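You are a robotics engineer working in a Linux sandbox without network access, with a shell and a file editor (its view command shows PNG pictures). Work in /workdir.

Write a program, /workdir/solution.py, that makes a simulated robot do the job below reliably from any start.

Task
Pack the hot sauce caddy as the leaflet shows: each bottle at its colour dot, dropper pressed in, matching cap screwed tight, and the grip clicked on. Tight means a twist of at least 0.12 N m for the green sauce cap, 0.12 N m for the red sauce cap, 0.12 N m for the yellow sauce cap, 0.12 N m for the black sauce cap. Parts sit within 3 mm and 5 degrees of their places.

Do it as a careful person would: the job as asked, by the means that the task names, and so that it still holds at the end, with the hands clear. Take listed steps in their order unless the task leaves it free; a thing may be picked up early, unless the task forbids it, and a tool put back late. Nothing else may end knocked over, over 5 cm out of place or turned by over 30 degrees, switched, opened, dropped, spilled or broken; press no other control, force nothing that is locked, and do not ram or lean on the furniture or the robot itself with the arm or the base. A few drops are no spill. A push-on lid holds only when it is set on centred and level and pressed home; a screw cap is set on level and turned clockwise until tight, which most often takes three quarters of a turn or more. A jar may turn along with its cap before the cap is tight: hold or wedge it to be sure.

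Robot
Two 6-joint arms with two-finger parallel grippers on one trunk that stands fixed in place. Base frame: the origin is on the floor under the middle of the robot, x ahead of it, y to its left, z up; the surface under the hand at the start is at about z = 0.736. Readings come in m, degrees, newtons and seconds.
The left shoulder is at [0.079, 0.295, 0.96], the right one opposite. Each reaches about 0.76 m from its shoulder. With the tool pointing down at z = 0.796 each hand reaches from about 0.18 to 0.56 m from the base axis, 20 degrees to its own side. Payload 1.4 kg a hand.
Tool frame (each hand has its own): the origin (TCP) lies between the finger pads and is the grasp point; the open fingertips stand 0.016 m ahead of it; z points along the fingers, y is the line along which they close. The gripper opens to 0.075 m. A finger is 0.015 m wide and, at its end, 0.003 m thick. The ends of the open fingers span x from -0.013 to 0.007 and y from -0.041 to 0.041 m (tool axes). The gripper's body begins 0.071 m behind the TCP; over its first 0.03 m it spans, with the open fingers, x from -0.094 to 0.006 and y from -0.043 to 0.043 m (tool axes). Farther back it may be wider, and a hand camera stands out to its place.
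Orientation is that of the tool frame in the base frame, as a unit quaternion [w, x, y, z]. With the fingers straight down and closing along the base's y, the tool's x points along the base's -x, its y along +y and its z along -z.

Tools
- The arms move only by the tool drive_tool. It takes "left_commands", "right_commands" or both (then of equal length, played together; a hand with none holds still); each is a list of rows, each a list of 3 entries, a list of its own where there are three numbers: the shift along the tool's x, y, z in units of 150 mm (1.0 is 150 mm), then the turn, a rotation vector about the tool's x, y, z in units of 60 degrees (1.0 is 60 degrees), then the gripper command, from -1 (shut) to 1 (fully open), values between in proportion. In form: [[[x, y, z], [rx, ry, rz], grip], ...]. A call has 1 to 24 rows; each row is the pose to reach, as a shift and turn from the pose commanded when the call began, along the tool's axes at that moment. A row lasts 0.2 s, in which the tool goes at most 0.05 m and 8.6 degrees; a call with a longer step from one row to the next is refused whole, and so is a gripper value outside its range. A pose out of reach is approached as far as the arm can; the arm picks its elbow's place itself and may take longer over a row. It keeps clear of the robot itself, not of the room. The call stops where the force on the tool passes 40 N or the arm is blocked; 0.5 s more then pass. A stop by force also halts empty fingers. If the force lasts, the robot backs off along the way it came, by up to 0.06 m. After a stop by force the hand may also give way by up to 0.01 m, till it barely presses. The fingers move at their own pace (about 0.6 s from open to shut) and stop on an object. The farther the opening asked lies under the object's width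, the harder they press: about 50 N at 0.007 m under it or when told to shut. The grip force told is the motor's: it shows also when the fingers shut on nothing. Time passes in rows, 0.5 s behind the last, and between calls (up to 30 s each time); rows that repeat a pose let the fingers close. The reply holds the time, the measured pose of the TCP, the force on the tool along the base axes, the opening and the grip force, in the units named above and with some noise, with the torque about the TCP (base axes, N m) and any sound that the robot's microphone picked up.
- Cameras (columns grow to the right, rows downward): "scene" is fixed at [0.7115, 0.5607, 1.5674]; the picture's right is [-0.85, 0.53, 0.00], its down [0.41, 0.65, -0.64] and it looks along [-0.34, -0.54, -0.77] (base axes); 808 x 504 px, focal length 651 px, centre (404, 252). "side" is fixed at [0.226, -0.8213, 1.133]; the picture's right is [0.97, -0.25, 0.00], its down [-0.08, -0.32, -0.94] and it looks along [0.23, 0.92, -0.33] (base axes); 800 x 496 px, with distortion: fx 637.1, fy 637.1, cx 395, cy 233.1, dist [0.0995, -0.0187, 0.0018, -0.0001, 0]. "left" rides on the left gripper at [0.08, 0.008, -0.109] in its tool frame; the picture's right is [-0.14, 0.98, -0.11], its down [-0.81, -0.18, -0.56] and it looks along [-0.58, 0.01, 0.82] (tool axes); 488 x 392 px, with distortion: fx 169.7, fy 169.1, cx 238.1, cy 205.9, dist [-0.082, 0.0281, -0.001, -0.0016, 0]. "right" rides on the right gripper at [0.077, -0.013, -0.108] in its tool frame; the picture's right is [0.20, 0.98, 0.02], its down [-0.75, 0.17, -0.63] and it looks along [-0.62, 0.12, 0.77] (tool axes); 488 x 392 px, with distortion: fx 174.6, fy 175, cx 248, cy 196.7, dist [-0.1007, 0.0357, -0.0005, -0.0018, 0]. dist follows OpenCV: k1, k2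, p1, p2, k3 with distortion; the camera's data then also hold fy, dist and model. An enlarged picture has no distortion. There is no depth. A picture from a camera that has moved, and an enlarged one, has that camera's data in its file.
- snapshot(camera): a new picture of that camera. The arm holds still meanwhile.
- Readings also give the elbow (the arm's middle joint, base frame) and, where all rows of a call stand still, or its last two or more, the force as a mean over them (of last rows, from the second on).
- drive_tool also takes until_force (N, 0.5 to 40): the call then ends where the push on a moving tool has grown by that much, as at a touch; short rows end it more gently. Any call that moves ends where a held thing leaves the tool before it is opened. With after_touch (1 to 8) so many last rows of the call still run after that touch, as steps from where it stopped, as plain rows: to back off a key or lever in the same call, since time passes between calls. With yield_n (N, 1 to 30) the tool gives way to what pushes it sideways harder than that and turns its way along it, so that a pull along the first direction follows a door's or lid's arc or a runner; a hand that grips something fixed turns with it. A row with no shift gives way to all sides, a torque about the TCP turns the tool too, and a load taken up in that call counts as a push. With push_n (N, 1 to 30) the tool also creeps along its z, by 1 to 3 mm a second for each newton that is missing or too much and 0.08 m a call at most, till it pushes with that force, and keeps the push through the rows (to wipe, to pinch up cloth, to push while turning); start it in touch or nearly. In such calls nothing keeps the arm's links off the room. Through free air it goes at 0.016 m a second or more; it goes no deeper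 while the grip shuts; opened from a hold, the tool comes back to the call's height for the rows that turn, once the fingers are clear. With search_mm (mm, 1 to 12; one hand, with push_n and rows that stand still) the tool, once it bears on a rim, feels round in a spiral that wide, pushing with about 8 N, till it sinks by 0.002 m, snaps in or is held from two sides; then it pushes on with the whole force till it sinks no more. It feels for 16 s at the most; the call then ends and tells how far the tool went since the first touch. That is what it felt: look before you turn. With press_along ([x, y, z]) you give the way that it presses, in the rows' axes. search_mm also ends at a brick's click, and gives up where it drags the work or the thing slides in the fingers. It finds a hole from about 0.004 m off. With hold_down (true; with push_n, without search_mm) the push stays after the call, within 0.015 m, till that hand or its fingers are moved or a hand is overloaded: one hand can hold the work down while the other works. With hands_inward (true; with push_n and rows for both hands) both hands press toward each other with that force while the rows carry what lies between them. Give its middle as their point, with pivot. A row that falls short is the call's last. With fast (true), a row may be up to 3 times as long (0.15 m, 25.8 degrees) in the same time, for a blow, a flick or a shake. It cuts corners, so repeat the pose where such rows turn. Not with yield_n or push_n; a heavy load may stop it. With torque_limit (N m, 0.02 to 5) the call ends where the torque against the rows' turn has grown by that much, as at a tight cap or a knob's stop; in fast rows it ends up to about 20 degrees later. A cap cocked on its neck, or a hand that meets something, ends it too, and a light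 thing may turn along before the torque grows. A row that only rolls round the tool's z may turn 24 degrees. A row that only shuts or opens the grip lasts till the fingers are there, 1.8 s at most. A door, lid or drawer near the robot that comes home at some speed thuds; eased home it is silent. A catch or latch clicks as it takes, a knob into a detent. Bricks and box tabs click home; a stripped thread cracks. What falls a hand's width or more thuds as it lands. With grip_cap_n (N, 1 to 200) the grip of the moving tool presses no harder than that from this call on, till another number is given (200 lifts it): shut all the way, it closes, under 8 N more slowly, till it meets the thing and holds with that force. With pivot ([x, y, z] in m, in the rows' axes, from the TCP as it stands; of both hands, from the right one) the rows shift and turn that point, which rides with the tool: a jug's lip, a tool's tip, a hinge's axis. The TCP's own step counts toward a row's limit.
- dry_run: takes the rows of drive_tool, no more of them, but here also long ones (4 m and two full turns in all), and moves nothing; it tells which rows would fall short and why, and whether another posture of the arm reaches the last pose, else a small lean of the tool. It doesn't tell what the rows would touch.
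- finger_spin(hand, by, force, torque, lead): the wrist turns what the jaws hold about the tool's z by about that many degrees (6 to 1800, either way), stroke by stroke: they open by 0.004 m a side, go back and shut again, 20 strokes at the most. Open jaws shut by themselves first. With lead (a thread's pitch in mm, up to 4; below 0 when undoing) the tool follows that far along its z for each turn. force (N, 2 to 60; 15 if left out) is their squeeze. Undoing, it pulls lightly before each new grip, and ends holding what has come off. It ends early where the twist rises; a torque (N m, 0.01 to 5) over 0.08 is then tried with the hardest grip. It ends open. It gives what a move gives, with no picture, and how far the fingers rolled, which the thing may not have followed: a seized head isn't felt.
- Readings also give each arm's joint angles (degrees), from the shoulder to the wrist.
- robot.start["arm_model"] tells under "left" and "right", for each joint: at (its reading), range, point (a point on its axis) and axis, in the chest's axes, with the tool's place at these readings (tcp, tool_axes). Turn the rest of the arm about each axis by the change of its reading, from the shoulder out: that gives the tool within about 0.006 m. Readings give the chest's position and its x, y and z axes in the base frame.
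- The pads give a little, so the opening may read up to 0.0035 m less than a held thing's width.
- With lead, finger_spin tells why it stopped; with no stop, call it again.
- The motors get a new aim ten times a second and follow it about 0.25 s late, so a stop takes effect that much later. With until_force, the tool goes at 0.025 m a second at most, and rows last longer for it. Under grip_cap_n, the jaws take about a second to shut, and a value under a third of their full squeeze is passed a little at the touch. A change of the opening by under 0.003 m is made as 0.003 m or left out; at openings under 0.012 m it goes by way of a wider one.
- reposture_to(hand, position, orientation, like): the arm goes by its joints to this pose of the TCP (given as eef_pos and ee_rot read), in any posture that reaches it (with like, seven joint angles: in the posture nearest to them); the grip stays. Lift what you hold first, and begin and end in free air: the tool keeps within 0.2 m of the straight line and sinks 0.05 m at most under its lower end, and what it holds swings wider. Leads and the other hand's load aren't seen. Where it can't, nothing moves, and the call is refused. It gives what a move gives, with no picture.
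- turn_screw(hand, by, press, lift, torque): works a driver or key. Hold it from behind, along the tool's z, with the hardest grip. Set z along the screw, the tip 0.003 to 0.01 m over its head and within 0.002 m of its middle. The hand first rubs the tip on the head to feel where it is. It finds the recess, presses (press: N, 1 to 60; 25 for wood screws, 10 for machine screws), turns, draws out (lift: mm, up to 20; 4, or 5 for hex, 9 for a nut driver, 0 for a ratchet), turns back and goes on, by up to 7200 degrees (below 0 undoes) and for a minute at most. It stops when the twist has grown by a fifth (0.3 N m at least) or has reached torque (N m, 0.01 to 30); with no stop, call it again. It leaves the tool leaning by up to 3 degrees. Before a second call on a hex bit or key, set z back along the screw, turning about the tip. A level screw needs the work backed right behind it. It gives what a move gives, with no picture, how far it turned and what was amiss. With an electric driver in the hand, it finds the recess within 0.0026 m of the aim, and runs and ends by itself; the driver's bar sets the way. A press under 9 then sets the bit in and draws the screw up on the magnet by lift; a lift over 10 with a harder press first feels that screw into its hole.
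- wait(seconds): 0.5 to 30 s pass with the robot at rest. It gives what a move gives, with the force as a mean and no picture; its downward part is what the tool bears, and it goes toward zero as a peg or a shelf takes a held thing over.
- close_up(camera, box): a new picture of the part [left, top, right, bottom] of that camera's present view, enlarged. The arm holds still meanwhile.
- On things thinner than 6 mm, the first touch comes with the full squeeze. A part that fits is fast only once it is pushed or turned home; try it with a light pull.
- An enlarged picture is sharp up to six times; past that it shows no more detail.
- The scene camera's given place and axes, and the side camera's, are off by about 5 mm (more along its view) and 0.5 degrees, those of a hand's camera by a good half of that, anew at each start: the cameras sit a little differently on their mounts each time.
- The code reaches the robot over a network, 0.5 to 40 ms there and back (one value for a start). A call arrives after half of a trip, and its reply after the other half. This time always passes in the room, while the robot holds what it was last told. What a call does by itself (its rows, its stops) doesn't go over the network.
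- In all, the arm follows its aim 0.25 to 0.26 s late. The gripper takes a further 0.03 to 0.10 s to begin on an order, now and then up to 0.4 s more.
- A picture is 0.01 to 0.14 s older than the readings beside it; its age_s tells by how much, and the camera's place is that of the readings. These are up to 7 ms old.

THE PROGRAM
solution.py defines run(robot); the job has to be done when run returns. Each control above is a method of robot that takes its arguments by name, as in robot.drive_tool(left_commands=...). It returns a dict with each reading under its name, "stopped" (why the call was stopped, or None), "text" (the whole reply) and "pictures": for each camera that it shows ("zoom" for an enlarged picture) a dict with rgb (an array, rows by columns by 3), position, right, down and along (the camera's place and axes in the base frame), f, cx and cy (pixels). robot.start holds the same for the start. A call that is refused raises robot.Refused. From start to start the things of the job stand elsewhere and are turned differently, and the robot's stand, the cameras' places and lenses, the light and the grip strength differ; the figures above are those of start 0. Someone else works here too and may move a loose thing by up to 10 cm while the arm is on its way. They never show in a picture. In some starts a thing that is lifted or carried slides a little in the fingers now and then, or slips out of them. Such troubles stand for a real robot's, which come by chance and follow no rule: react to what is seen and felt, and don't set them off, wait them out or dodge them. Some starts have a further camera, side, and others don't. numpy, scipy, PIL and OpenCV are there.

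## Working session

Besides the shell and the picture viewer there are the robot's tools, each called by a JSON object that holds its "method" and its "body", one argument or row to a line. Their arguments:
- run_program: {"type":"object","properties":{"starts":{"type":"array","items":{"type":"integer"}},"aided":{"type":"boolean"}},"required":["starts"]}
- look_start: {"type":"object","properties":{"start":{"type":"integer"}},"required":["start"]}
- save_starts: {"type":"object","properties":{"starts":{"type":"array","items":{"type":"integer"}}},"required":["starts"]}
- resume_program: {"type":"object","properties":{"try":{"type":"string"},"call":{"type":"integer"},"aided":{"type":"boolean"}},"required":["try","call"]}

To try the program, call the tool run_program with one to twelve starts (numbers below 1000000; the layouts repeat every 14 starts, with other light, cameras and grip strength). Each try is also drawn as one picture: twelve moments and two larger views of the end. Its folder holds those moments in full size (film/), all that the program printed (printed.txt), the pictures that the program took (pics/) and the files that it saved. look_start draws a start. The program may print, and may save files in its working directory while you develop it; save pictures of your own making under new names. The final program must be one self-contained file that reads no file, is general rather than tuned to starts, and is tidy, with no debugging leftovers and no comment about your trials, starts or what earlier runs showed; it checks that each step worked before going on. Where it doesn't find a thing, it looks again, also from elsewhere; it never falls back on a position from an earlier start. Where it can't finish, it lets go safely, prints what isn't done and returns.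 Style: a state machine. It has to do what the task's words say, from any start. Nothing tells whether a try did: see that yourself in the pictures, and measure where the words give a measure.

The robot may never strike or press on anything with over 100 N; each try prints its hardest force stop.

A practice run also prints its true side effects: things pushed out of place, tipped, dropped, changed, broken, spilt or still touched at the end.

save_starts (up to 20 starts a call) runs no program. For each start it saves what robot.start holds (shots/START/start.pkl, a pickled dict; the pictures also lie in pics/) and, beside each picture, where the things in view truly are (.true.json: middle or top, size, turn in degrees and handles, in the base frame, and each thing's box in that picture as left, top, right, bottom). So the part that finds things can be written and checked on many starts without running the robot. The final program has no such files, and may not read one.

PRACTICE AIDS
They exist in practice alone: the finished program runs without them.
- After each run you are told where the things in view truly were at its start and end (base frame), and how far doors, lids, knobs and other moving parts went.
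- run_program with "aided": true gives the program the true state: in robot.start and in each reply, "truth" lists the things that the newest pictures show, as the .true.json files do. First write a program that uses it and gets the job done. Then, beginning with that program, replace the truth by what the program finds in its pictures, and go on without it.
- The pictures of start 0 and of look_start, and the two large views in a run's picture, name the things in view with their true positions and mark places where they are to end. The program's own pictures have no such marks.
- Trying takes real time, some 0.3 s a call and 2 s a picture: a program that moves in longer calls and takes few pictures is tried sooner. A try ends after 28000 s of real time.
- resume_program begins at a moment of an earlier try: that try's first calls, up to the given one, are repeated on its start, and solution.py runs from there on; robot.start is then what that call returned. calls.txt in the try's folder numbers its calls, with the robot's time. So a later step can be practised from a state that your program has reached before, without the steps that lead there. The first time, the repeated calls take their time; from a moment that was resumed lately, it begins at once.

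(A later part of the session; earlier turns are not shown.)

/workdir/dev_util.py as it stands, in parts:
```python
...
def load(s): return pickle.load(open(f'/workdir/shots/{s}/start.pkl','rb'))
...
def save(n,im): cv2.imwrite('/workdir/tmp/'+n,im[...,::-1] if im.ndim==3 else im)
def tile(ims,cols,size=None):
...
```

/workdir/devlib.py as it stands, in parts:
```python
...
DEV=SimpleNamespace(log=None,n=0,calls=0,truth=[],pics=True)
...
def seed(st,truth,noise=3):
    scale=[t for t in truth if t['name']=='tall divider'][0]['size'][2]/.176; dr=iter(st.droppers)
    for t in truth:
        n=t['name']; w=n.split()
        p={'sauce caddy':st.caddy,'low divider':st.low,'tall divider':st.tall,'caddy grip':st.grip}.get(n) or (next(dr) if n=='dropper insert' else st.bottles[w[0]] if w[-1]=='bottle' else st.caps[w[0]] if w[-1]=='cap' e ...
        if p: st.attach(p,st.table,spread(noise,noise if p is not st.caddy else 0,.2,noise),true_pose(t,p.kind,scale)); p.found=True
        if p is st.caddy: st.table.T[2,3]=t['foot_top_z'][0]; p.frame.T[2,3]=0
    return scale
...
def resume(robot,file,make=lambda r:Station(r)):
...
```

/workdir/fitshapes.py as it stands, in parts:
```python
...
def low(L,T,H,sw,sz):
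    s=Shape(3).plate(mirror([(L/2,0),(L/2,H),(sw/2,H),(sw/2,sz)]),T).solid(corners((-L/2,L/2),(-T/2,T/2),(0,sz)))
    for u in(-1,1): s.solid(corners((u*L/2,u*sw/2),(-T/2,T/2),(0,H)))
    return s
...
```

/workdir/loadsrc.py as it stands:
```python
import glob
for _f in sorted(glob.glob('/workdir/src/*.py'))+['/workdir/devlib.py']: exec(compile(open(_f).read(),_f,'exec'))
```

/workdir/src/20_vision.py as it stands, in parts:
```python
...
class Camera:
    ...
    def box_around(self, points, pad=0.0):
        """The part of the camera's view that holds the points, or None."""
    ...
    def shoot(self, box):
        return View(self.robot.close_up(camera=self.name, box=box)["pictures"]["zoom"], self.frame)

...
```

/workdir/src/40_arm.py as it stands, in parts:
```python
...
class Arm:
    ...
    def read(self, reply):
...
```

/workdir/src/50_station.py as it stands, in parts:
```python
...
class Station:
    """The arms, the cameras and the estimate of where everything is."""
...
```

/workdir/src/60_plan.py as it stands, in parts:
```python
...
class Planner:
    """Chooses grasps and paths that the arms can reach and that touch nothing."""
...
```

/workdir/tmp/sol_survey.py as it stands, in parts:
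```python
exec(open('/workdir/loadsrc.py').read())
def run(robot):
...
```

View /workdir/tmp/a.png

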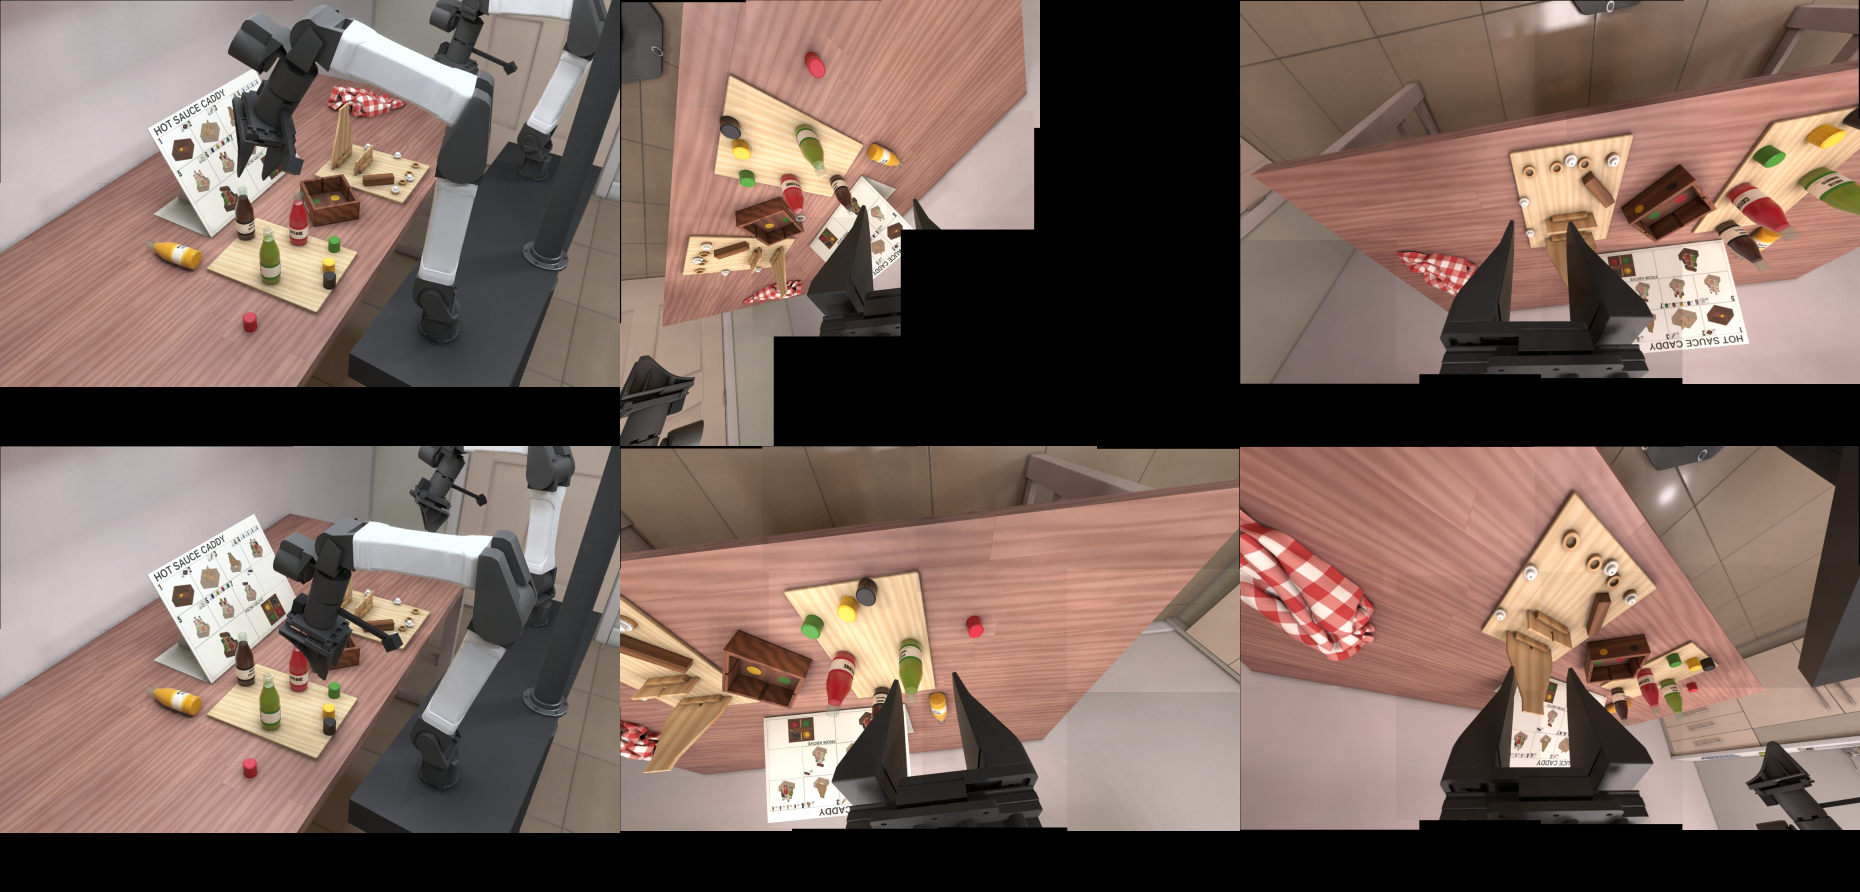

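{"method": "run_program", "body": {
  "starts": [0,1,2,3,4,5,6,8,9,10,11,12],
  "aided": true
}}

```text
start 0: the program ran to its end; ended at 26 s after 160 calls; force stops 0; side effects: none; picture: runs/029_start0/film.png
truly, at the start (base frame, m): sauce caddy middle [0.558, 0.03, 0.762], turned -17.0 degrees; low divider middle [0.569, -0.2, 0.767], turned 104.0 degrees; tall divider middle [0.617, -0.18, 0.829], turned 103.0 degrees; green sauce bottle middle [0.445, 0.283, 0.811], turned 23.0 degrees; red sauce bottle middle [0.43, 0.204, 0.811], turned 142.0 degrees; yellow sauce bottle middle [0.557, 0.163, 0.811], turned -61.0 degrees; black sauce bottle middle [0.575, 0.261, 0.811], turned 97.0 degrees; caddy grip middle [0.489, -0.159, 0.756], turned -138.0 degrees; dropper insert middle [0.422, -0.325, 0.744], turned -19.0 degrees; green sauce cap middle [0.352, 0.278, 0.76], turned -94.0 degrees; dropper insert middle [0.383, -0.286, 0.744], turned -66.0 degrees; red sauce cap middle [0.381, 0.375, 0.75], turned -63.0 degrees; dropper insert middle [0.552, -0.295, 0.753], turned -171.0 degrees; yellow sauce cap middle [0.368, 0.182, 0.76], turned -41.0 degrees; dropper insert middle [0.599, -0.323, 0.744], turned 120.0 degrees; black sauce cap middle [0.338, 0.138, 0.76], turned -128.0 degrees
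truly, at the end (base frame, m): sauce caddy middle [0.558, 0.03, 0.762], turned -17.0 degrees; low divider middle [0.569, -0.2, 0.767], turned 104.0 degrees; tall divider middle [0.617, -0.18, 0.829], turned 103.0 degrees; green sauce bottle middle [0.445, 0.283, 0.811], turned 23.0 degrees; red sauce bottle middle [0.43, 0.204, 0.811], turned 142.0 degrees; yellow sauce bottle middle [0.557, 0.163, 0.811], turned -61.0 degrees; black sauce bottle middle [0.575, 0.261, 0.811], turned 97.0 degrees; caddy grip middle [0.489, -0.159, 0.756], turned -138.0 degrees; dropper insert middle [0.422, -0.325, 0.744], turned -19.0 degrees; green sauce cap middle [0.352, 0.278, 0.76], turned -94.0 degrees; dropper insert middle [0.383, -0.286, 0.744], turned -66.0 degrees; red sauce cap middle [0.381, 0.375, 0.75], turned -63.0 degrees; dropper insert middle [0.552, -0.295, 0.753], turned -171.0 degrees; yellow sauce cap middle [0.368, 0.182, 0.76], turned -41.0 degrees; dropper insert middle [0.599, -0.323, 0.744], turned 120.0 degrees; black sauce cap middle [0.338, 0.138, 0.76], turned -128.0 degrees

start 1: the program ran to its end; ended at 21 s after 149 calls; force stops 0; side effects: none; picture: runs/029_start1/film.png
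truly, at the start (base frame, m): sauce caddy middle [0.594, -0.051, 0.766], turned -94.0 degrees; low divider middle [0.541, -0.249, 0.772], turned 77.0 degrees; tall divider middle [0.582, -0.276, 0.833], turned 76.0 degrees; green sauce bottle middle [0.49, 0.128, 0.815], turned 137.0 degrees; red sauce bottle middle [0.619, 0.187, 0.815], turned 132.0 degrees; yellow sauce bottle middle [0.468, 0.243, 0.815], turned -8.0 degrees; black sauce bottle middle [0.568, 0.28, 0.815], turned -179.0 degrees; caddy grip middle [0.475, -0.194, 0.761], turned 161.0 degrees; dropper insert middle [0.474, -0.31, 0.758], turned -35.0 degrees; green sauce cap middle [0.374, 0.137, 0.765], turned -177.0 degrees; dropper insert middle [0.608, -0.377, 0.75], turned -142.0 degrees; red sauce cap middle [0.37, 0.292, 0.765], turned -127.0 degrees; dropper insert middle [0.509, -0.399, 0.749], turned -166.0 degrees; yellow sauce cap middle [0.413, 0.105, 0.765], turned -81.0 degrees; dropper insert middle [0.38, -0.297, 0.758], turned 72.0 degrees; black sauce cap middle [0.433, 0.195, 0.765], turned 97.0 degrees
truly, at the end (base frame, m): sauce caddy middle [0.594, -0.051, 0.766], turned -94.0 degrees; low divider middle [0.541, -0.249, 0.772], turned 77.0 degrees; tall divider middle [0.582, -0.276, 0.833], turned 76.0 degrees; green sauce bottle middle [0.49, 0.128, 0.815], turned 137.0 degrees; red sauce bottle middle [0.619, 0.187, 0.815], turned 132.0 degrees; yellow sauce bottle middle [0.468, 0.243, 0.815], turned -8.0 degrees; black sauce bottle middle [0.568, 0.28, 0.815], turned -179.0 degrees; caddy grip middle [0.475, -0.194, 0.761], turned 161.0 degrees; dropper insert middle [0.474, -0.31, 0.758], turned -35.0 degrees; green sauce cap middle [0.374, 0.137, 0.765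], turned -177.0 degrees; dropper insert middle [0.608, -0.377, 0.75], turned -142.0 degrees; red sauce cap middle [0.37, 0.292, 0.765], turned -127.0 degrees; dropper insert middle [0.509, -0.399, 0.749], turned -166.0 degrees; yellow sauce cap middle [0.413, 0.105, 0.765], turned -81.0 degrees; dropper insert middle [0.38, -0.297, 0.758], turned 72.0 degrees; black sauce cap middle [0.433, 0.195, 0.765], turned 97.0 degrees

start 2: the program ran to its end; ended at 24 s after 156 calls; force stops 0; side effects: none; picture: runs/029_start2/film.png
truly, at the start (base frame, m): sauce caddy middle [0.496, -0.066, 0.773], turned 147.0 degrees; low divider middle [0.451, -0.268, 0.778], turned 75.0 degrees; tall divider middle [0.515, -0.285, 0.84], turned 75.0 degrees; green sauce bottle middle [0.438, 0.241, 0.823], turned -80.0 degrees; red sauce bottle middle [0.42, 0.134, 0.823], turned 87.0 degrees; yellow sauce bottle middle [0.518, 0.117, 0.823], turned -79.0 degrees; black sauce bottle middle [0.563, 0.201, 0.823], turned 11.0 degrees; caddy grip middle [0.397, -0.223, 0.768], turned -176.0 degrees; dropper insert middle [0.437, -0.397, 0.755], turned -42.0 degrees; green sauce cap middle [0.325, 0.192, 0.772], turned 156.0 degrees; dropper insert middle [0.37, -0.394, 0.755], turned 101.0 degrees; red sauce cap middle [0.366, 0.313, 0.772], turned 152.0 degrees; dropper insert middle [0.544, -0.273, 0.765], turned -88.0 degrees; yellow sauce cap middle [0.381, 0.169, 0.772], turned -10.0 degrees; dropper insert middle [0.334, -0.308, 0.765], turned 90.0 degrees; black sauce cap middle [0.353, 0.261, 0.772], turned 42.0 degrees
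truly, at the end (base frame, m): sauce caddy middle [0.496, -0.066, 0.773], turned 147.0 degrees; low divider middle [0.451, -0.268, 0.778], turned 75.0 degrees; tall divider middle [0.515, -0.285, 0.84], turned 75.0 degrees; green sauce bottle middle [0.438, 0.241, 0.823], turned -80.0 degrees; red sauce bottle middle [0.42, 0.134, 0.823], turned 87.0 degrees; yellow sauce bottle middle [0.518, 0.117, 0.823], turned -79.0 degrees; black sauce bottle middle [0.563, 0.201, 0.823], turned 11.0 degrees; caddy grip middle [0.397, -0.223, 0.768], turned -176.0 degrees; dropper insert middle [0.437, -0.397, 0.755], turned -42.0 degrees; green sauce cap middle [0.325, 0.192, 0.772], turned 156.0 degrees; dropper insert middle [0.37, -0.394, 0.755], turned 101.0 degrees; red sauce cap middle [0.366, 0.313, 0.772], turned 152.0 degrees; dropper insert middle [0.544, -0.273, 0.765], turned -88.0 degrees; yellow sauce cap middle [0.381, 0.169, 0.772], turned -10.0 degrees; dropper insert middle [0.334, -0.308, 0.765], turned 90.0 degrees; black sauce cap middle [0.353, 0.261, 0.772], turned 42.0 degrees

start 3: the program ran to its end; ended at 23 s after 156 calls; force stops 0; side effects: none; picture: runs/029_start3/film.png
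truly, at the start (base frame, m): sauce caddy middle [0.524, 0.031, 0.76], turned -26.0 degrees; low divider middle [0.524, -0.172, 0.766], turned 81.0 degrees; tall divider middle [0.569, -0.164, 0.828], turned 83.0 degrees; green sauce bottle middle [0.513, 0.287, 0.81], turned 59.0 degrees; red sauce bottle middle [0.624, 0.279, 0.81], turned 135.0 degrees; yellow sauce bottle middle [0.584, 0.231, 0.81], turned 77.0 degrees; black sauce bottle middle [0.488, 0.204, 0.81], turned -177.0 degrees; caddy grip middle [0.452, -0.077, 0.755], turned 142.0 degrees; dropper insert middle [0.442, -0.253, 0.752], turned 44.0 degrees; green sauce cap middle [0.398, 0.306, 0.758], turned 20.0 degrees; dropper insert middle [0.364, -0.094, 0.742], turned 77.0 degrees; red sauce cap middle [0.483, 0.474, 0.748], turned 124.0 degrees; dropper insert middle [0.535, -0.289, 0.742], turned -43.0 degrees; yellow sauce cap middle [0.42, 0.226, 0.758], turned 83.0 degrees; dropper insert middle [0.633, -0.229, 0.742], turned 44.0 degrees; black sauce cap middle [0.413, 0.268, 0.758], turned -89.0 degrees
truly, at the end (base frame, m): sauce caddy middle [0.524, 0.031, 0.76], turned -26.0 degrees; low divider middle [0.524, -0.172, 0.766], turned 81.0 degrees; tall divider middle [0.569, -0.164, 0.828], turned 83.0 degrees; green sauce bottle middle [0.513, 0.287, 0.81], turned 59.0 degrees; red sauce bottle middle [0.624, 0.279, 0.81], turned 135.0 degrees; yellow sauce bottle middle [0.584, 0.231, 0.81], turned 77.0 degrees; black sauce bottle middle [0.488, 0.204, 0.81], turned -177.0 degrees; caddy grip middle [0.452, -0.077, 0.755], turned 142.0 degrees; dropper insert middle [0.442, -0.253, 0.752], turned 44.0 degrees; green sauce cap middle [0.398, 0.306, 0.758], turned 20.0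 degrees; dropper insert middle [0.364, -0.094, 0.742], turned 77.0 degrees; red sauce cap middle [0.483, 0.474, 0.748], turned 124.0 degrees; dropper insert middle [0.535, -0.289, 0.742], turned -43.0 degrees; yellow sauce cap middle [0.42, 0.226, 0.758], turned 83.0 degrees; dropper insert middle [0.633, -0.229, 0.742], turned 44.0 degrees; black sauce cap middle [0.413, 0.268, 0.758], turned -89.0 degrees

start 4: the program ran to its end; ended at 22 s after 145 calls; force stops 0; side effects: none; picture: runs/029_start4/film.png
truly, at the start (base frame, m): sauce caddy middle [0.509, -0.038, 0.769], turned -178.0 degrees; low divider middle [0.481, -0.27, 0.775], turned 89.0 degrees; tall divider middle [0.556, -0.272, 0.845], turned 89.0 degrees; green sauce bottle middle [0.463, 0.162, 0.823], turned 142.0 degrees; red sauce bottle middle [0.532, 0.239, 0.823], turned -12.0 degrees; yellow sauce bottle middle [0.553, 0.172, 0.823], turned 111.0 degrees; black sauce bottle middle [0.41, 0.23, 0.823], turned 75.0 degrees; caddy grip middle [0.417, -0.257, 0.763], turned 114.0 degrees; dropper insert middle [0.522, -0.279, 0.759], turned 6.0 degrees; green sauce cap middle [0.351, 0.104, 0.765], turned -83.0 degrees; dropper insert middle [0.323, -0.268, 0.759], turned 117.0 degrees; red sauce cap middle [0.298, 0.329, 0.755], turned 18.0 degrees; dropper insert middle [0.379, -0.339, 0.759], turned 161.0 degrees; yellow sauce cap middle [0.295, 0.093, 0.755], turned 39.0 degrees; dropper insert middle [0.431, -0.161, 0.759], turned 145.0 degrees; black sauce cap middle [0.339, 0.18, 0.765], turned 150.0 degrees
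truly, at the end (base frame, m): sauce caddy middle [0.509, -0.038, 0.769], turned -178.0 degrees; low divider middle [0.481, -0.27, 0.775], turned 89.0 degrees; tall divider middle [0.556, -0.272, 0.845], turned 89.0 degrees; green sauce bottle middle [0.463, 0.162, 0.823], turned 142.0 degrees; red sauce bottle middle [0.532, 0.239, 0.823], turned -12.0 degrees; yellow sauce bottle middle [0.553, 0.172, 0.823], turned 111.0 degrees; black sauce bottle middle [0.41, 0.23, 0.823], turned 75.0 degrees; caddy grip middle [0.417, -0.257, 0.763], turned 114.0 degrees; dropper insert middle [0.522, -0.279, 0.759], turned 6.0 degrees; green sauce cap middle [0.351, 0.104, 0.765], turned -83.0 degrees; dropper insert middle [0.323, -0.268, 0.759], turned 117.0 degrees; red sauce cap middle [0.298, 0.329, 0.755], turned 18.0 degrees; dropper insert middle [0.379, -0.339, 0.759], turned 161.0 degrees; yellow sauce cap middle [0.295, 0.093, 0.755], turned 39.0 degrees; dropper insert middle [0.431, -0.161, 0.759], turned 145.0 degrees; black sauce cap middle [0.339, 0.18, 0.765], turned 150.0 degrees

start 5: the program ran to its end; ended at 20 s after 159 calls; force stops 0; side effects: none; picture: runs/029_start5/film.png
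truly, at the start (base frame, m): sauce caddy middle [0.528, 0.037, 0.775], turned -79.0 degrees; low divider middle [0.516, -0.196, 0.78], turned 98.0 degrees; tall divider middle [0.567, -0.186, 0.849], turned 105.0 degrees; green sauce bottle middle [0.658, 0.291, 0.829], turned -67.0 degrees; red sauce bottle middle [0.581, 0.171, 0.829], turned 149.0 degrees; yellow sauce bottle middle [0.67, 0.166, 0.829], turned -131.0 degrees; black sauce bottle middle [0.528, 0.265, 0.829], turned 100.0 degrees; caddy grip middle [0.45, -0.224, 0.769], turned -115.0 degrees; dropper insert middle [0.561, -0.096, 0.765], turned 110.0 degrees; green sauce cap middle [0.358, 0.242, 0.76], turned -93.0 degrees; dropper insert middle [0.49, -0.34, 0.755], turned -64.0 degrees; red sauce cap middle [0.444, 0.432, 0.762], turned 7.0 degrees; dropper insert middle [0.487, -0.277, 0.765], turned -160.0 degrees; yellow sauce cap middle [0.455, 0.217, 0.772], turned -51.0 degrees; dropper insert middle [0.356, -0.258, 0.765], turned -99.0 degrees; black sauce cap middle [0.398, 0.281, 0.772], turned -123.0 degrees
truly, at the end (base frame, m): sauce caddy middle [0.528, 0.037, 0.775], turned -79.0 degrees; low divider middle [0.516, -0.196, 0.78], turned 98.0 degrees; tall divider middle [0.567, -0.186, 0.849], turned 105.0 degrees; green sauce bottle middle [0.658, 0.291, 0.829], turned -67.0 degrees; red sauce bottle middle [0.581, 0.171, 0.829], turned 149.0 degrees; yellow sauce bottle middle [0.67, 0.166, 0.829], turned -131.0 degrees; black sauce bottle middle [0.528, 0.265, 0.829], turned 100.0 degrees; caddy grip middle [0.45, -0.224, 0.769], turned -115.0 degrees; dropper insert middle [0.561, -0.096, 0.765], turned 110.0 degrees; green sauce cap middle [0.358, 0.242, 0.76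], turned -93.0 degrees; dropper insert middle [0.49, -0.34, 0.755], turned -64.0 degrees; red sauce cap middle [0.444, 0.432, 0.762], turned 7.0 degrees; dropper insert middle [0.487, -0.277, 0.765], turned -160.0 degrees; yellow sauce cap middle [0.455, 0.217, 0.772], turned -51.0 degrees; dropper insert middle [0.356, -0.258, 0.765], turned -99.0 degrees; black sauce cap middle [0.398, 0.281, 0.772], turned -123.0 degrees

start 6: the program ran to its end; ended at 19 s after 152 calls; force stops 0; side effects: none; picture: runs/029_start6/film.png
truly, at the start (base frame, m): sauce caddy middle [0.584, 0.091, 0.762], turned 101.0 degrees; low divider middle [0.541, -0.19, 0.767], turned 82.0 degrees; tall divider middle [0.628, -0.196, 0.829], turned 80.0 degrees; green sauce bottle middle [0.582, 0.273, 0.812], turned -27.0 degrees; red sauce bottle middle [0.433, 0.301, 0.812], turned 50.0 degrees; yellow sauce bottle middle [0.543, 0.209, 0.812], turned -117.0 degrees; black sauce bottle middle [0.539, 0.327, 0.812], turned -50.0 degrees; caddy grip middle [0.471, -0.155, 0.757], turned 97.0 degrees; dropper insert middle [0.561, -0.281, 0.754], turned -30.0 degrees; green sauce cap middle [0.346, 0.244, 0.761], turned -27.0 degrees; dropper insert middle [0.505, -0.305, 0.744], turned -103.0 degrees; red sauce cap middle [0.346, 0.406, 0.75], turned 47.0 degrees; dropper insert middle [0.409, -0.173, 0.754], turned -115.0 degrees; yellow sauce cap middle [0.37, 0.155, 0.761], turned -82.0 degrees; dropper insert middle [0.478, -0.236, 0.754], turned 75.0 degrees; black sauce cap middle [0.356, 0.206, 0.761], turned -115.0 degrees
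truly, at the end (base frame, m): sauce caddy middle [0.584, 0.091, 0.762], turned 101.0 degrees; low divider middle [0.541, -0.19, 0.767], turned 82.0 degrees; tall divider middle [0.628, -0.196, 0.829], turned 80.0 degrees; green sauce bottle middle [0.582, 0.273, 0.812], turned -27.0 degrees; red sauce bottle middle [0.433, 0.301, 0.812], turned 50.0 degrees; yellow sauce bottle middle [0.543, 0.209, 0.812], turned -117.0 degrees; black sauce bottle middle [0.539, 0.327, 0.812], turned -50.0 degrees; caddy grip middle [0.471, -0.155, 0.757], turned 97.0 degrees; dropper insert middle [0.561, -0.281, 0.754], turned -30.0 degrees; green sauce cap middle [0.346, 0.244, 0.761], turned -27.0 degrees; dropper insert middle [0.505, -0.305, 0.744], turned -103.0 degrees; red sauce cap middle [0.346, 0.406, 0.75], turned 47.0 degrees; dropper insert middle [0.409, -0.173, 0.754], turned -115.0 degrees; yellow sauce cap middle [0.37, 0.155, 0.761], turned -82.0 degrees; dropper insert middle [0.478, -0.236, 0.754], turned 75.0 degrees; black sauce cap middle [0.356, 0.206, 0.761], turned -115.0 degrees

start 8: the program ran to its end; ended at 22 s after 164 calls; force stops 0; side effects: none; picture: runs/029_start8/film.png
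truly, at the start (base frame, m): sauce caddy middle [0.518, -0.097, 0.768], turned 137.0 degrees; low divider middle [0.478, -0.325, 0.773], turned 84.0 degrees; tall divider middle [0.547, -0.332, 0.838], turned 84.0 degrees; green sauce bottle middle [0.462, 0.16, 0.82], turned 176.0 degrees; red sauce bottle middle [0.603, 0.084, 0.82], turned 89.0 degrees; yellow sauce bottle middle [0.466, 0.083, 0.82], turned 121.0 degrees; black sauce bottle middle [0.587, 0.14, 0.82], turned 122.0 degrees; caddy grip middle [0.418, -0.359, 0.762], turned -78.0 degrees; dropper insert middle [0.349, -0.448, 0.749], turned 12.0 degrees; green sauce cap middle [0.37, 0.091, 0.766], turned -169.0 degrees; dropper insert middle [0.303, -0.269, 0.749], turned 74.0 degrees; red sauce cap middle [0.384, 0.259, 0.766], turned 160.0 degrees; dropper insert middle [0.289, -0.327, 0.749], turned 105.0 degrees; yellow sauce cap middle [0.39, 0.141, 0.766], turned -147.0 degrees; dropper insert middle [0.384, -0.274, 0.759], turned 134.0 degrees; black sauce cap middle [0.338, 0.168, 0.766], turned -64.0 degrees
truly, at the end (base frame, m): sauce caddy middle [0.518, -0.097, 0.768], turned 137.0 degrees; low divider middle [0.478, -0.325, 0.773], turned 84.0 degrees; tall divider middle [0.547, -0.332, 0.838], turned 84.0 degrees; green sauce bottle middle [0.462, 0.16, 0.82], turned 176.0 degrees; red sauce bottle middle [0.603, 0.084, 0.82], turned 89.0 degrees; yellow sauce bottle middle [0.466, 0.083, 0.82], turned 121.0 degrees; black sauce bottle middle [0.587, 0.14, 0.82], turned 122.0 degrees; caddy grip middle [0.418, -0.359, 0.762], turned -78.0 degrees; dropper insert middle [0.349, -0.448, 0.749], turned 12.0 degrees; green sauce cap middle [0.37, 0.091, 0.766], turned -169.0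 degrees; dropper insert middle [0.303, -0.269, 0.749], turned 74.0 degrees; red sauce cap middle [0.384, 0.259, 0.766], turned 160.0 degrees; dropper insert middle [0.289, -0.327, 0.749], turned 105.0 degrees; yellow sauce cap middle [0.39, 0.141, 0.766], turned -147.0 degrees; dropper insert middle [0.384, -0.274, 0.759], turned 134.0 degrees; black sauce cap middle [0.338, 0.168, 0.766], turned -64.0 degrees

start 9: the program ran to its end; ended at 20 s after 148 calls; force stops 0; side effects: none; picture: runs/029_start9/film.png
truly, at the start (base frame, m): sauce caddy middle [0.535, 0.013, 0.768], turned -17.0 degrees; low divider middle [0.503, -0.206, 0.773], turned 73.0 degrees; tall divider middle [0.574, -0.228, 0.842], turned 73.0 degrees; green sauce bottle middle [0.505, 0.201, 0.822], turned -142.0 degrees; red sauce bottle middle [0.583, 0.171, 0.822], turned -83.0 degrees; yellow sauce bottle middle [0.478, 0.303, 0.822], turned 110.0 degrees; black sauce bottle middle [0.582, 0.288, 0.822], turned 107.0 degrees; caddy grip middle [0.409, -0.189, 0.762], turned 47.0 degrees; dropper insert middle [0.4, -0.129, 0.758], turned -67.0 degrees; green sauce cap middle [0.407, 0.236, 0.765], turned -98.0 degrees; dropper insert middle [0.618, -0.203, 0.758], turned -54.0 degrees; red sauce cap middle [0.402, 0.411, 0.754], turned 162.0 degrees; dropper insert middle [0.451, -0.288, 0.758], turned 136.0 degrees; yellow sauce cap middle [0.372, 0.192, 0.765], turned 94.0 degrees; dropper insert middle [0.365, -0.258, 0.758], turned 92.0 degrees; black sauce cap middle [0.393, 0.308, 0.765], turned -153.0 degrees
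truly, at the end (base frame, m): sauce caddy middle [0.535, 0.013, 0.768], turned -17.0 degrees; low divider middle [0.503, -0.206, 0.773], turned 73.0 degrees; tall divider middle [0.574, -0.228, 0.842], turned 73.0 degrees; green sauce bottle middle [0.505, 0.201, 0.822], turned -142.0 degrees; red sauce bottle middle [0.583, 0.171, 0.822], turned -83.0 degrees; yellow sauce bottle middle [0.478, 0.303, 0.822], turned 110.0 degrees; black sauce bottle middle [0.582, 0.288, 0.822], turned 107.0 degrees; caddy grip middle [0.409, -0.189, 0.762], turned 47.0 degrees; dropper insert middle [0.4, -0.129, 0.758], turned -67.0 degrees; green sauce cap middle [0.407, 0.236, 0.765], turned -98.0 degrees; dropper insert middle [0.618, -0.203, 0.758], turned -54.0 degrees; red sauce cap middle [0.402, 0.411, 0.754], turned 162.0 degrees; dropper insert middle [0.451, -0.288, 0.758], turned 136.0 degrees; yellow sauce cap middle [0.372, 0.192, 0.765], turned 94.0 degrees; dropper insert middle [0.365, -0.258, 0.758], turned 92.0 degrees; black sauce cap middle [0.393, 0.308, 0.765], turned -153.0 degrees

start 10: the program ran to its end; ended at 24 s after 146 calls; force stops 0; side effects: none; picture: runs/029_start10/film.png
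truly, at the start (base frame, m): sauce caddy middle [0.512, 0.14, 0.774], turned 168.0 degrees; low divider middle [0.564, -0.069, 0.78], turned 110.0 degrees; tall divider middle [0.63, -0.045, 0.844], turned 110.0 degrees; green sauce bottle middle [0.568, 0.345, 0.826], turned 142.0 degrees; red sauce bottle middle [0.567, 0.424, 0.826], turned 114.0 degrees; yellow sauce bottle middle [0.456, 0.439, 0.826], turned -75.0 degrees; black sauce bottle middle [0.472, 0.321, 0.826], turned -104.0 degrees; caddy grip middle [0.481, -0.112, 0.769], turned -57.0 degrees; dropper insert middle [0.435, -0.059, 0.766], turned -170.0 degrees; green sauce cap middle [0.341, 0.333, 0.772], turned 126.0 degrees; dropper insert middle [0.532, -0.082, 0.765], turned 69.0 degrees; red sauce cap middle [0.36, 0.553, 0.762], turned 36.0 degrees; dropper insert middle [0.387, -0.023, 0.765], turned -25.0 degrees; yellow sauce cap middle [0.362, 0.297, 0.772], turned 19.0 degrees; black sauce cap middle [0.393, 0.407, 0.772], turned 157.0 degrees; bottle board middle [0.471, 0.4, 0.752], turned -85.0 degrees
truly, at the end (base frame, m): sauce caddy middle [0.512, 0.14, 0.774], turned 168.0 degrees; low divider middle [0.564, -0.069, 0.78], turned 110.0 degrees; tall divider middle [0.63, -0.045, 0.844], turned 110.0 degrees; green sauce bottle middle [0.568, 0.345, 0.826], turned 142.0 degrees; red sauce bottle middle [0.567, 0.424, 0.826], turned 114.0 degrees; yellow sauce bottle middle [0.456, 0.439, 0.826], turned -75.0 degrees; black sauce bottle middle [0.472, 0.321, 0.826], turned -104.0 degrees; caddy grip middle [0.481, -0.112, 0.769], turned -57.0 degrees; dropper insert middle [0.435, -0.059, 0.766], turned -170.0 degrees; green sauce cap middle [0.341, 0.333, 0.772],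 turned 126.0 degrees; dropper insert middle [0.532, -0.082, 0.765], turned 69.0 degrees; red sauce cap middle [0.36, 0.553, 0.762], turned 36.0 degrees; dropper insert middle [0.387, -0.023, 0.765], turned -25.0 degrees; yellow sauce cap middle [0.362, 0.297, 0.772], turned 19.0 degrees; black sauce cap middle [0.393, 0.407, 0.772], turned 157.0 degrees; bottle board middle [0.471, 0.4, 0.752], turned -85.0 degrees

start 11: the program ran to its end; ended at 24 s after 145 calls; force stops 0; side effects: none; picture: runs/029_start11/film.png
truly, at the start (base frame, m): sauce caddy middle [0.452, 0.043, 0.771], turned -5.0 degrees; low divider middle [0.486, -0.156, 0.776], turned 101.0 degrees; tall divider middle [0.534, -0.161, 0.841], turned 109.0 degrees; green sauce bottle middle [0.497, 0.26, 0.822], turned -138.0 degrees; red sauce bottle middle [0.442, 0.228, 0.822], turned 7.0 degrees; yellow sauce bottle middle [0.509, 0.339, 0.822], turned -63.0 degrees; black sauce bottle middle [0.434, 0.295, 0.822], turned -7.0 degrees; caddy grip middle [0.413, -0.134, 0.766], turned -19.0 degrees; dropper insert middle [0.45, -0.249, 0.762], turned 20.0 degrees; green sauce cap middle [0.39, 0.243, 0.769], turned -74.0 degrees; dropper insert middle [0.597, -0.189, 0.762], turned -102.0 degrees; red sauce cap middle [0.391, 0.4, 0.759], turned 129.0 degrees; dropper insert middle [0.32, -0.209, 0.754], turned -29.0 degrees; yellow sauce cap middle [0.312, 0.3, 0.769], turned 114.0 degrees; dropper insert middle [0.513, -0.313, 0.752], turned 151.0 degrees; black sauce cap middle [0.306, 0.201, 0.769], turned -81.0 degrees
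truly, at the end (base frame, m): sauce caddy middle [0.452, 0.043, 0.771], turned -5.0 degrees; low divider middle [0.486, -0.156, 0.776], turned 101.0 degrees; tall divider middle [0.534, -0.161, 0.841], turned 109.0 degrees; green sauce bottle middle [0.497, 0.26, 0.822], turned -138.0 degrees; red sauce bottle middle [0.442, 0.228, 0.822], turned 7.0 degrees; yellow sauce bottle middle [0.509, 0.339, 0.822], turned -63.0 degrees; black sauce bottle middle [0.434, 0.295, 0.822], turned -7.0 degrees; caddy grip middle [0.413, -0.134, 0.766], turned -19.0 degrees; dropper insert middle [0.45, -0.249, 0.762], turned 20.0 degrees; green sauce cap middle [0.39, 0.243, 0.769], turned -74.0 degrees; dropper insert middle [0.597, -0.189, 0.762], turned -102.0 degrees; red sauce cap middle [0.391, 0.4, 0.759], turned 129.0 degrees; dropper insert middle [0.32, -0.209, 0.754], turned -29.0 degrees; yellow sauce cap middle [0.312, 0.3, 0.769], turned 114.0 degrees; dropper insert middle [0.513, -0.313, 0.752], turned 151.0 degrees; black sauce cap middle [0.306, 0.201, 0.769], turned -81.0 degrees

start 12: the program ran to its end; ended at 22 s after 158 calls; force stops 0; side effects: none; picture: runs/029_start12/film.png
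truly, at the start (base frame, m): sauce caddy middle [0.424, -0.056, 0.756], turned -91.0 degrees; low divider middle [0.461, -0.317, 0.761], turned 73.0 degrees; tall divider middle [0.538, -0.343, 0.821], turned 75.0 degrees; green sauce bottle middle [0.658, 0.145, 0.748], turned 88.0 degrees; red sauce bottle middle [0.439, 0.137, 0.804], turned 7.0 degrees; yellow sauce bottle middle [0.438, 0.208, 0.804], turned 3.0 degrees; black sauce bottle middle [0.512, 0.195, 0.804], turned 24.0 degrees; caddy grip middle [0.401, -0.29, 0.751], turned 89.0 degrees; dropper insert middle [0.372, -0.358, 0.748], turned 99.0 degrees; green sauce cap middle [0.347, 0.205, 0.754], turned -158.0 degrees; dropper insert middle [0.495, -0.412, 0.748], turned -5.0 degrees; red sauce cap middle [0.436, 0.316, 0.744], turned 53.0 degrees; dropper insert middle [0.543, -0.248, 0.748], turned -24.0 degrees; yellow sauce cap middle [0.318, 0.071, 0.754], turned -148.0 degrees; dropper insert middle [0.331, -0.415, 0.739], turned -90.0 degrees; black sauce cap middle [0.351, 0.146, 0.754], turned 10.0 degrees
truly, at the end (base frame, m): sauce caddy middle [0.424, -0.056, 0.756], turned -91.0 degrees; low divider middle [0.461, -0.317, 0.761], turned 73.0 degrees; tall divider middle [0.538, -0.343, 0.821], turned 75.0 degrees; green sauce bottle middle [0.658, 0.145, 0.748], turned 88.0 degrees; red sauce bottle middle [0.439, 0.137, 0.804], turned 7.0 degrees; yellow sauce bottle middle [0.438, 0.208, 0.804], turned 3.0 degrees; black sauce bottle middle [0.512, 0.195, 0.804], turned 24.0 degrees; caddy grip middle [0.401, -0.29, 0.751], turned 89.0 degrees; dropper insert middle [0.372, -0.358, 0.748], turned 99.0 degrees; green sauce cap middle [0.347, 0.205, 0.754], turned -158.0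 degrees; dropper insert middle [0.495, -0.412, 0.748], turned -5.0 degrees; red sauce cap middle [0.436, 0.316, 0.744], turned 53.0 degrees; dropper insert middle [0.543, -0.248, 0.748], turned -24.0 degrees; yellow sauce cap middle [0.318, 0.071, 0.754], turned -148.0 degrees; dropper insert middle [0.331, -0.415, 0.739], turned -90.0 degrees; black sauce cap middle [0.351, 0.146, 0.754], turned 10.0 degrees
```

```bash
cd /workdir; mv runs/028_start7 runs/029_start7; rm -rf runs/029*/pics; cat >> devlib.py <<'EOF'
def replay(s,k=0,st=None,make=lambda r:Station(r)):
    d=sorted(glob.glob('/workdir/runs/*_start%d/survey0.pkl'%s))[-1].rsplit('/',1)[0]; S=pickle.load(open(d+'/survey%d.pkl'%k,'rb')); cache={}; made=None
    if st is None: made=resume(SimpleNamespace(start=S['last']),d.split('/')[-1]+'/aside%d'%k,make); st=getattr(made,'station',made)
    else:
        for a in st.arms: a.read(S['last'])
    def close_up(camera,box):
        c=st.cameras[camera]; zoom=c.size[0]/(box[2]-box[0]); f=c.f*zoom; hi=bool(f>1.15*S['panos'][camera,False]['f'] and (camera,True) in S['panos']); p=S['panos'][camera,hi]; DEV.calls+=1
        if (camera,hi) not in cache: cache[camera,hi]=cv2.imread(d+'/pano%d_%s_%d.jpg'%(k,camera,hi))[...,::-1].copy()
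        m=((np.array(box[:2])+box[2:])/2-c.centre)/c.f; u=m
        for _ in range(9): r2=min(u@u,3); u=m/(1+c.bulge[0]*r2+c.bulge[1]*r2**2)
        cen=c.size/2-u*f; g=f/p['f']; sh=cen-.5-g*(np.array([p['cx'],p['cy']])-.5)
        if abs(g-1)<.03: g=1.; f=p['f']; sh=np.round(cen-np.array([p['cx'],p['cy']])); cen=sh+[p['cx'],p['cy']]
        return {'pictures':{'zoom':dict(rgb=cv2.warpAffine(cache[camera,hi],np.column_stack([g*np.eye(2),sh]),c.size.tolist()),f=f,cx=cen[0],cy=cen[1])}}
    st.robot.close_up=close_up; DEV.truth=S['truth']; return made or st
EOF
cat > tmp/t.py <<'EOF'
exec(open('/workdir/loadsrc.py').read())
from dev_util import save,tile
ims=[]
for s in (0,3,4,9,10,12):
    st=replay(s); seed(st,DEV.truth)
    for n in ('scene','right'):
        c=st.cameras[n]; v=c.shoot(c.box_around([st.low.centre],.13)); ims.append(cv2.resize(v.rgb,None,fx=490/v.size[0],fy=490/v.size[0],interpolation=cv2.INTER_AREA))
save('a.png',tile(ims,4))
EOF
cd tmp && python3 t.py; cat ../fitshapes.py | head -60
```

```text
import sys,pickle,json,time
for f in('00_base','10_shape','20_vision'): exec(open(f'/workdir/src/{f}.py').read())
from dev_util import save,tile
import kin
def mirror(h): return h+[(-x,z) for x,z in h[::-1]]
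def caddy(L,W,H,wall,gd,gw,fl,dx,dy,dr,sx,sz,sr,gw2):
    s=Shape(5); x,y=L/2,W/2; s.plate([(-x,0),(x,0),(x,H),(-x,H)],W); a,b=x-wall,y-wall
    s.solid(corners((-x,x),(-y,y),(0,fl)))
    for u in(-1,1):
        s.solid(corners((u*x,u*(a+gd)),(-y,y),(0,H))).solid(corners((-x,x),(u*y,u*(b+gd)),(0,H)))
        for v in(-1,1):
            m=np.array([u,v,1])
            s.solid(corners((a,x),(gw/2,y),(0,H))*m).solid(corners((gw2/2,x),(b,y),(0,H))*m)
            for z in(H,fl): s.line(*(np.array([(a+gd,0,z),(a+gd,gw/2,z),(a,gw/2,z),(a,b,z),(gw2/2,b,z),(gw2/2,b+gd,z),(0,b+gd,z)])*m))
            for p in[(a,gw/2),(gw2/2,b)]: s.line(m*(*p,fl),m*(*p,H))
            s.step=2.5; s.ring(dr,m*(dx,dy,fl+.1)); s.ring(sr,m*(sx,y+.1,sz),rot(0,np.pi/2)); s.step=5
    return s
def low(L,T,H,sw,sz):
    s=Shape(3).plate(mirror([(L/2,0),(L/2,H),(sw/2,H),(sw/2,sz)]),T).solid(corners((-L/2,L/2),(-T/2,T/2),(0,sz)))
    for u in(-1,1): s.solid(corners((u*L/2,u*sw/2),(-T/2,T/2),(0,H)))
    return s
def tall(L,T,H,sw,sz,z1,z2,hw):
    s=Shape(4).plate(mirror([(sw/2,sz),(sw/2,0),(L/2,0),(L/2,z1),(hw/2,z2),(hw/2,H)]),T)
    s.solid([(x,y,z) for x,z in mirror([(L/2,sz),(L/2,z1),(hw/2,z2)]) for y in(-T/2,T/2)]).solid(corners((-hw/2,hw/2),(-T/2,T/2),(z1,H)))
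    for u in(-1,1): s.solid(corners((u*L/2,u*sw/2),(-T/2,T/2),(0,z1)))
    return s
def grip(L,W,H): return Shape(3).block(L,W,H)
def bottle(r0,z0,R,z1,r2,r3,r4,z4,Rl,a,b,c,d):
    return Shape(3).lathe([(r0,z0),(R,5),(R,a)]).lathe([(Rl,a),(Rl,d)]).lathe([(R,d),(R,z1),(r2,90),(r3,102),(r4,z4)]).rings((Rl,b),(Rl,c),(r4,z4),(r0,z0))
def cap(R,z1,r,H): return Shape(1.5).lathe([(R,0),(R,z1),(r,H)]).rings((R,0),(R,z1),(r,H))
def dropper(r0,r1,z1,R,f0,f1,rn,zn,rt,H,rh):
    return Shape(1.2).lathe([(r0,0),(r1,z1),(r1,f0)]).lathe([(R,f0),(R,f1)]).lathe([(rn,f1),(rn,zn),(rt,H)]).rings((r0,0),(R,f0),(R,f1),(rn,zn),(rt,H),(rh,H))
K={'caddy':(caddy,[132,120,55,7.5,3.5,7.4,5,30,27,11,30,36,8.5,7.4]),'low':(low,[111,6,46,7.4,22]),'tall':(tall,[123,6,176,7.4,24,50,150,50]),'grip':(grip,[84,22,24]),
 'bottle':(bottle,[19,1,21.3,75,19.3,15.3,10.2,115,22,18,24.5,52,58]),'cap':(cap,[14,28,12,30]),'dropper':(dropper,[5,6.5,3,10,7,10,6.4,16,4.8,17.5,1.3])}
if os.path.exists('dims.json'):
    for k,v in json.load(open('dims.json')).items(): K[k]=(K[k][0],v)
def kind(n): return {'sauce caddy':'caddy','low divider':'low','tall divider':'tall','caddy grip':'grip','dropper insert':'dropper'}.get(n,n.split()[-1])
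def finger(u):
    s=Shape(3,False)
    s.solid(np.vstack([corners((7.5,-6),(-.3,3),(16.5,)),corners((8,-35),(-.3,8),(-12,))])*[1,u,1]).solid(np.vstack([corners((8,-35),(-.3,8),(-11,)),corners((8,-65),(0,26),(-40,))])*[1,u,1]).solid(corners((8,-93),(0,28*u),(-36,-68)))
    return s
palm=Shape(3,False).solid(corners((8,-94),(-45,45),(-62,-85))).solid(corners((-10,-94),(-33,33),(-80,-260)))
def draw(v,trs):
    im=cv2.resize(v.rgb,None,fx=2,fy=2,interpolation=cv2.INTER_CUBIC)
    for t in trs:
        for p in t.pixels: cv2.circle(im,tuple(((p*2+.5)*16).astype(int)),16,(0,255,255),-1,cv2.LINE_AA,4)
    return im
class Run:
  def __init__(s,path,S):
    st,log=pickle.load(open(path+'/log.pkl','rb')); e=s.e=Estimator(); s.S=S
    tr=[t for t in st['truth'] if kind(t['name']) in K and t['tilt']==0]
    e.size=[t for t in tr if t['name']=='tall divider'][0]['size'][2]/.176; e.P[0,0]=.002**2
    s.B=[]
    for t in tr:
        b=Body(S[kind(t['name'])],Frame(e,None,pose(rot(2,t['yaw']*DEG),t['centre'][:2]+t['foot_top_z'][:1]),spread(.3,.3,.05,.3))); b.kind=kind(t['name']); s.B.append(b)
    fr={c:Frame(e,None,camera_pose(st['pictures'][c]),spread(6,6,.5,.5)) for c in('scene','side')}
    s.G={}
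    for tag,p,side,r,cmd in log:
        if side is None: g=s.G.setdefault(tag,dict(f=fr[tag],v=[],bl=[],side=None))
        else:
```

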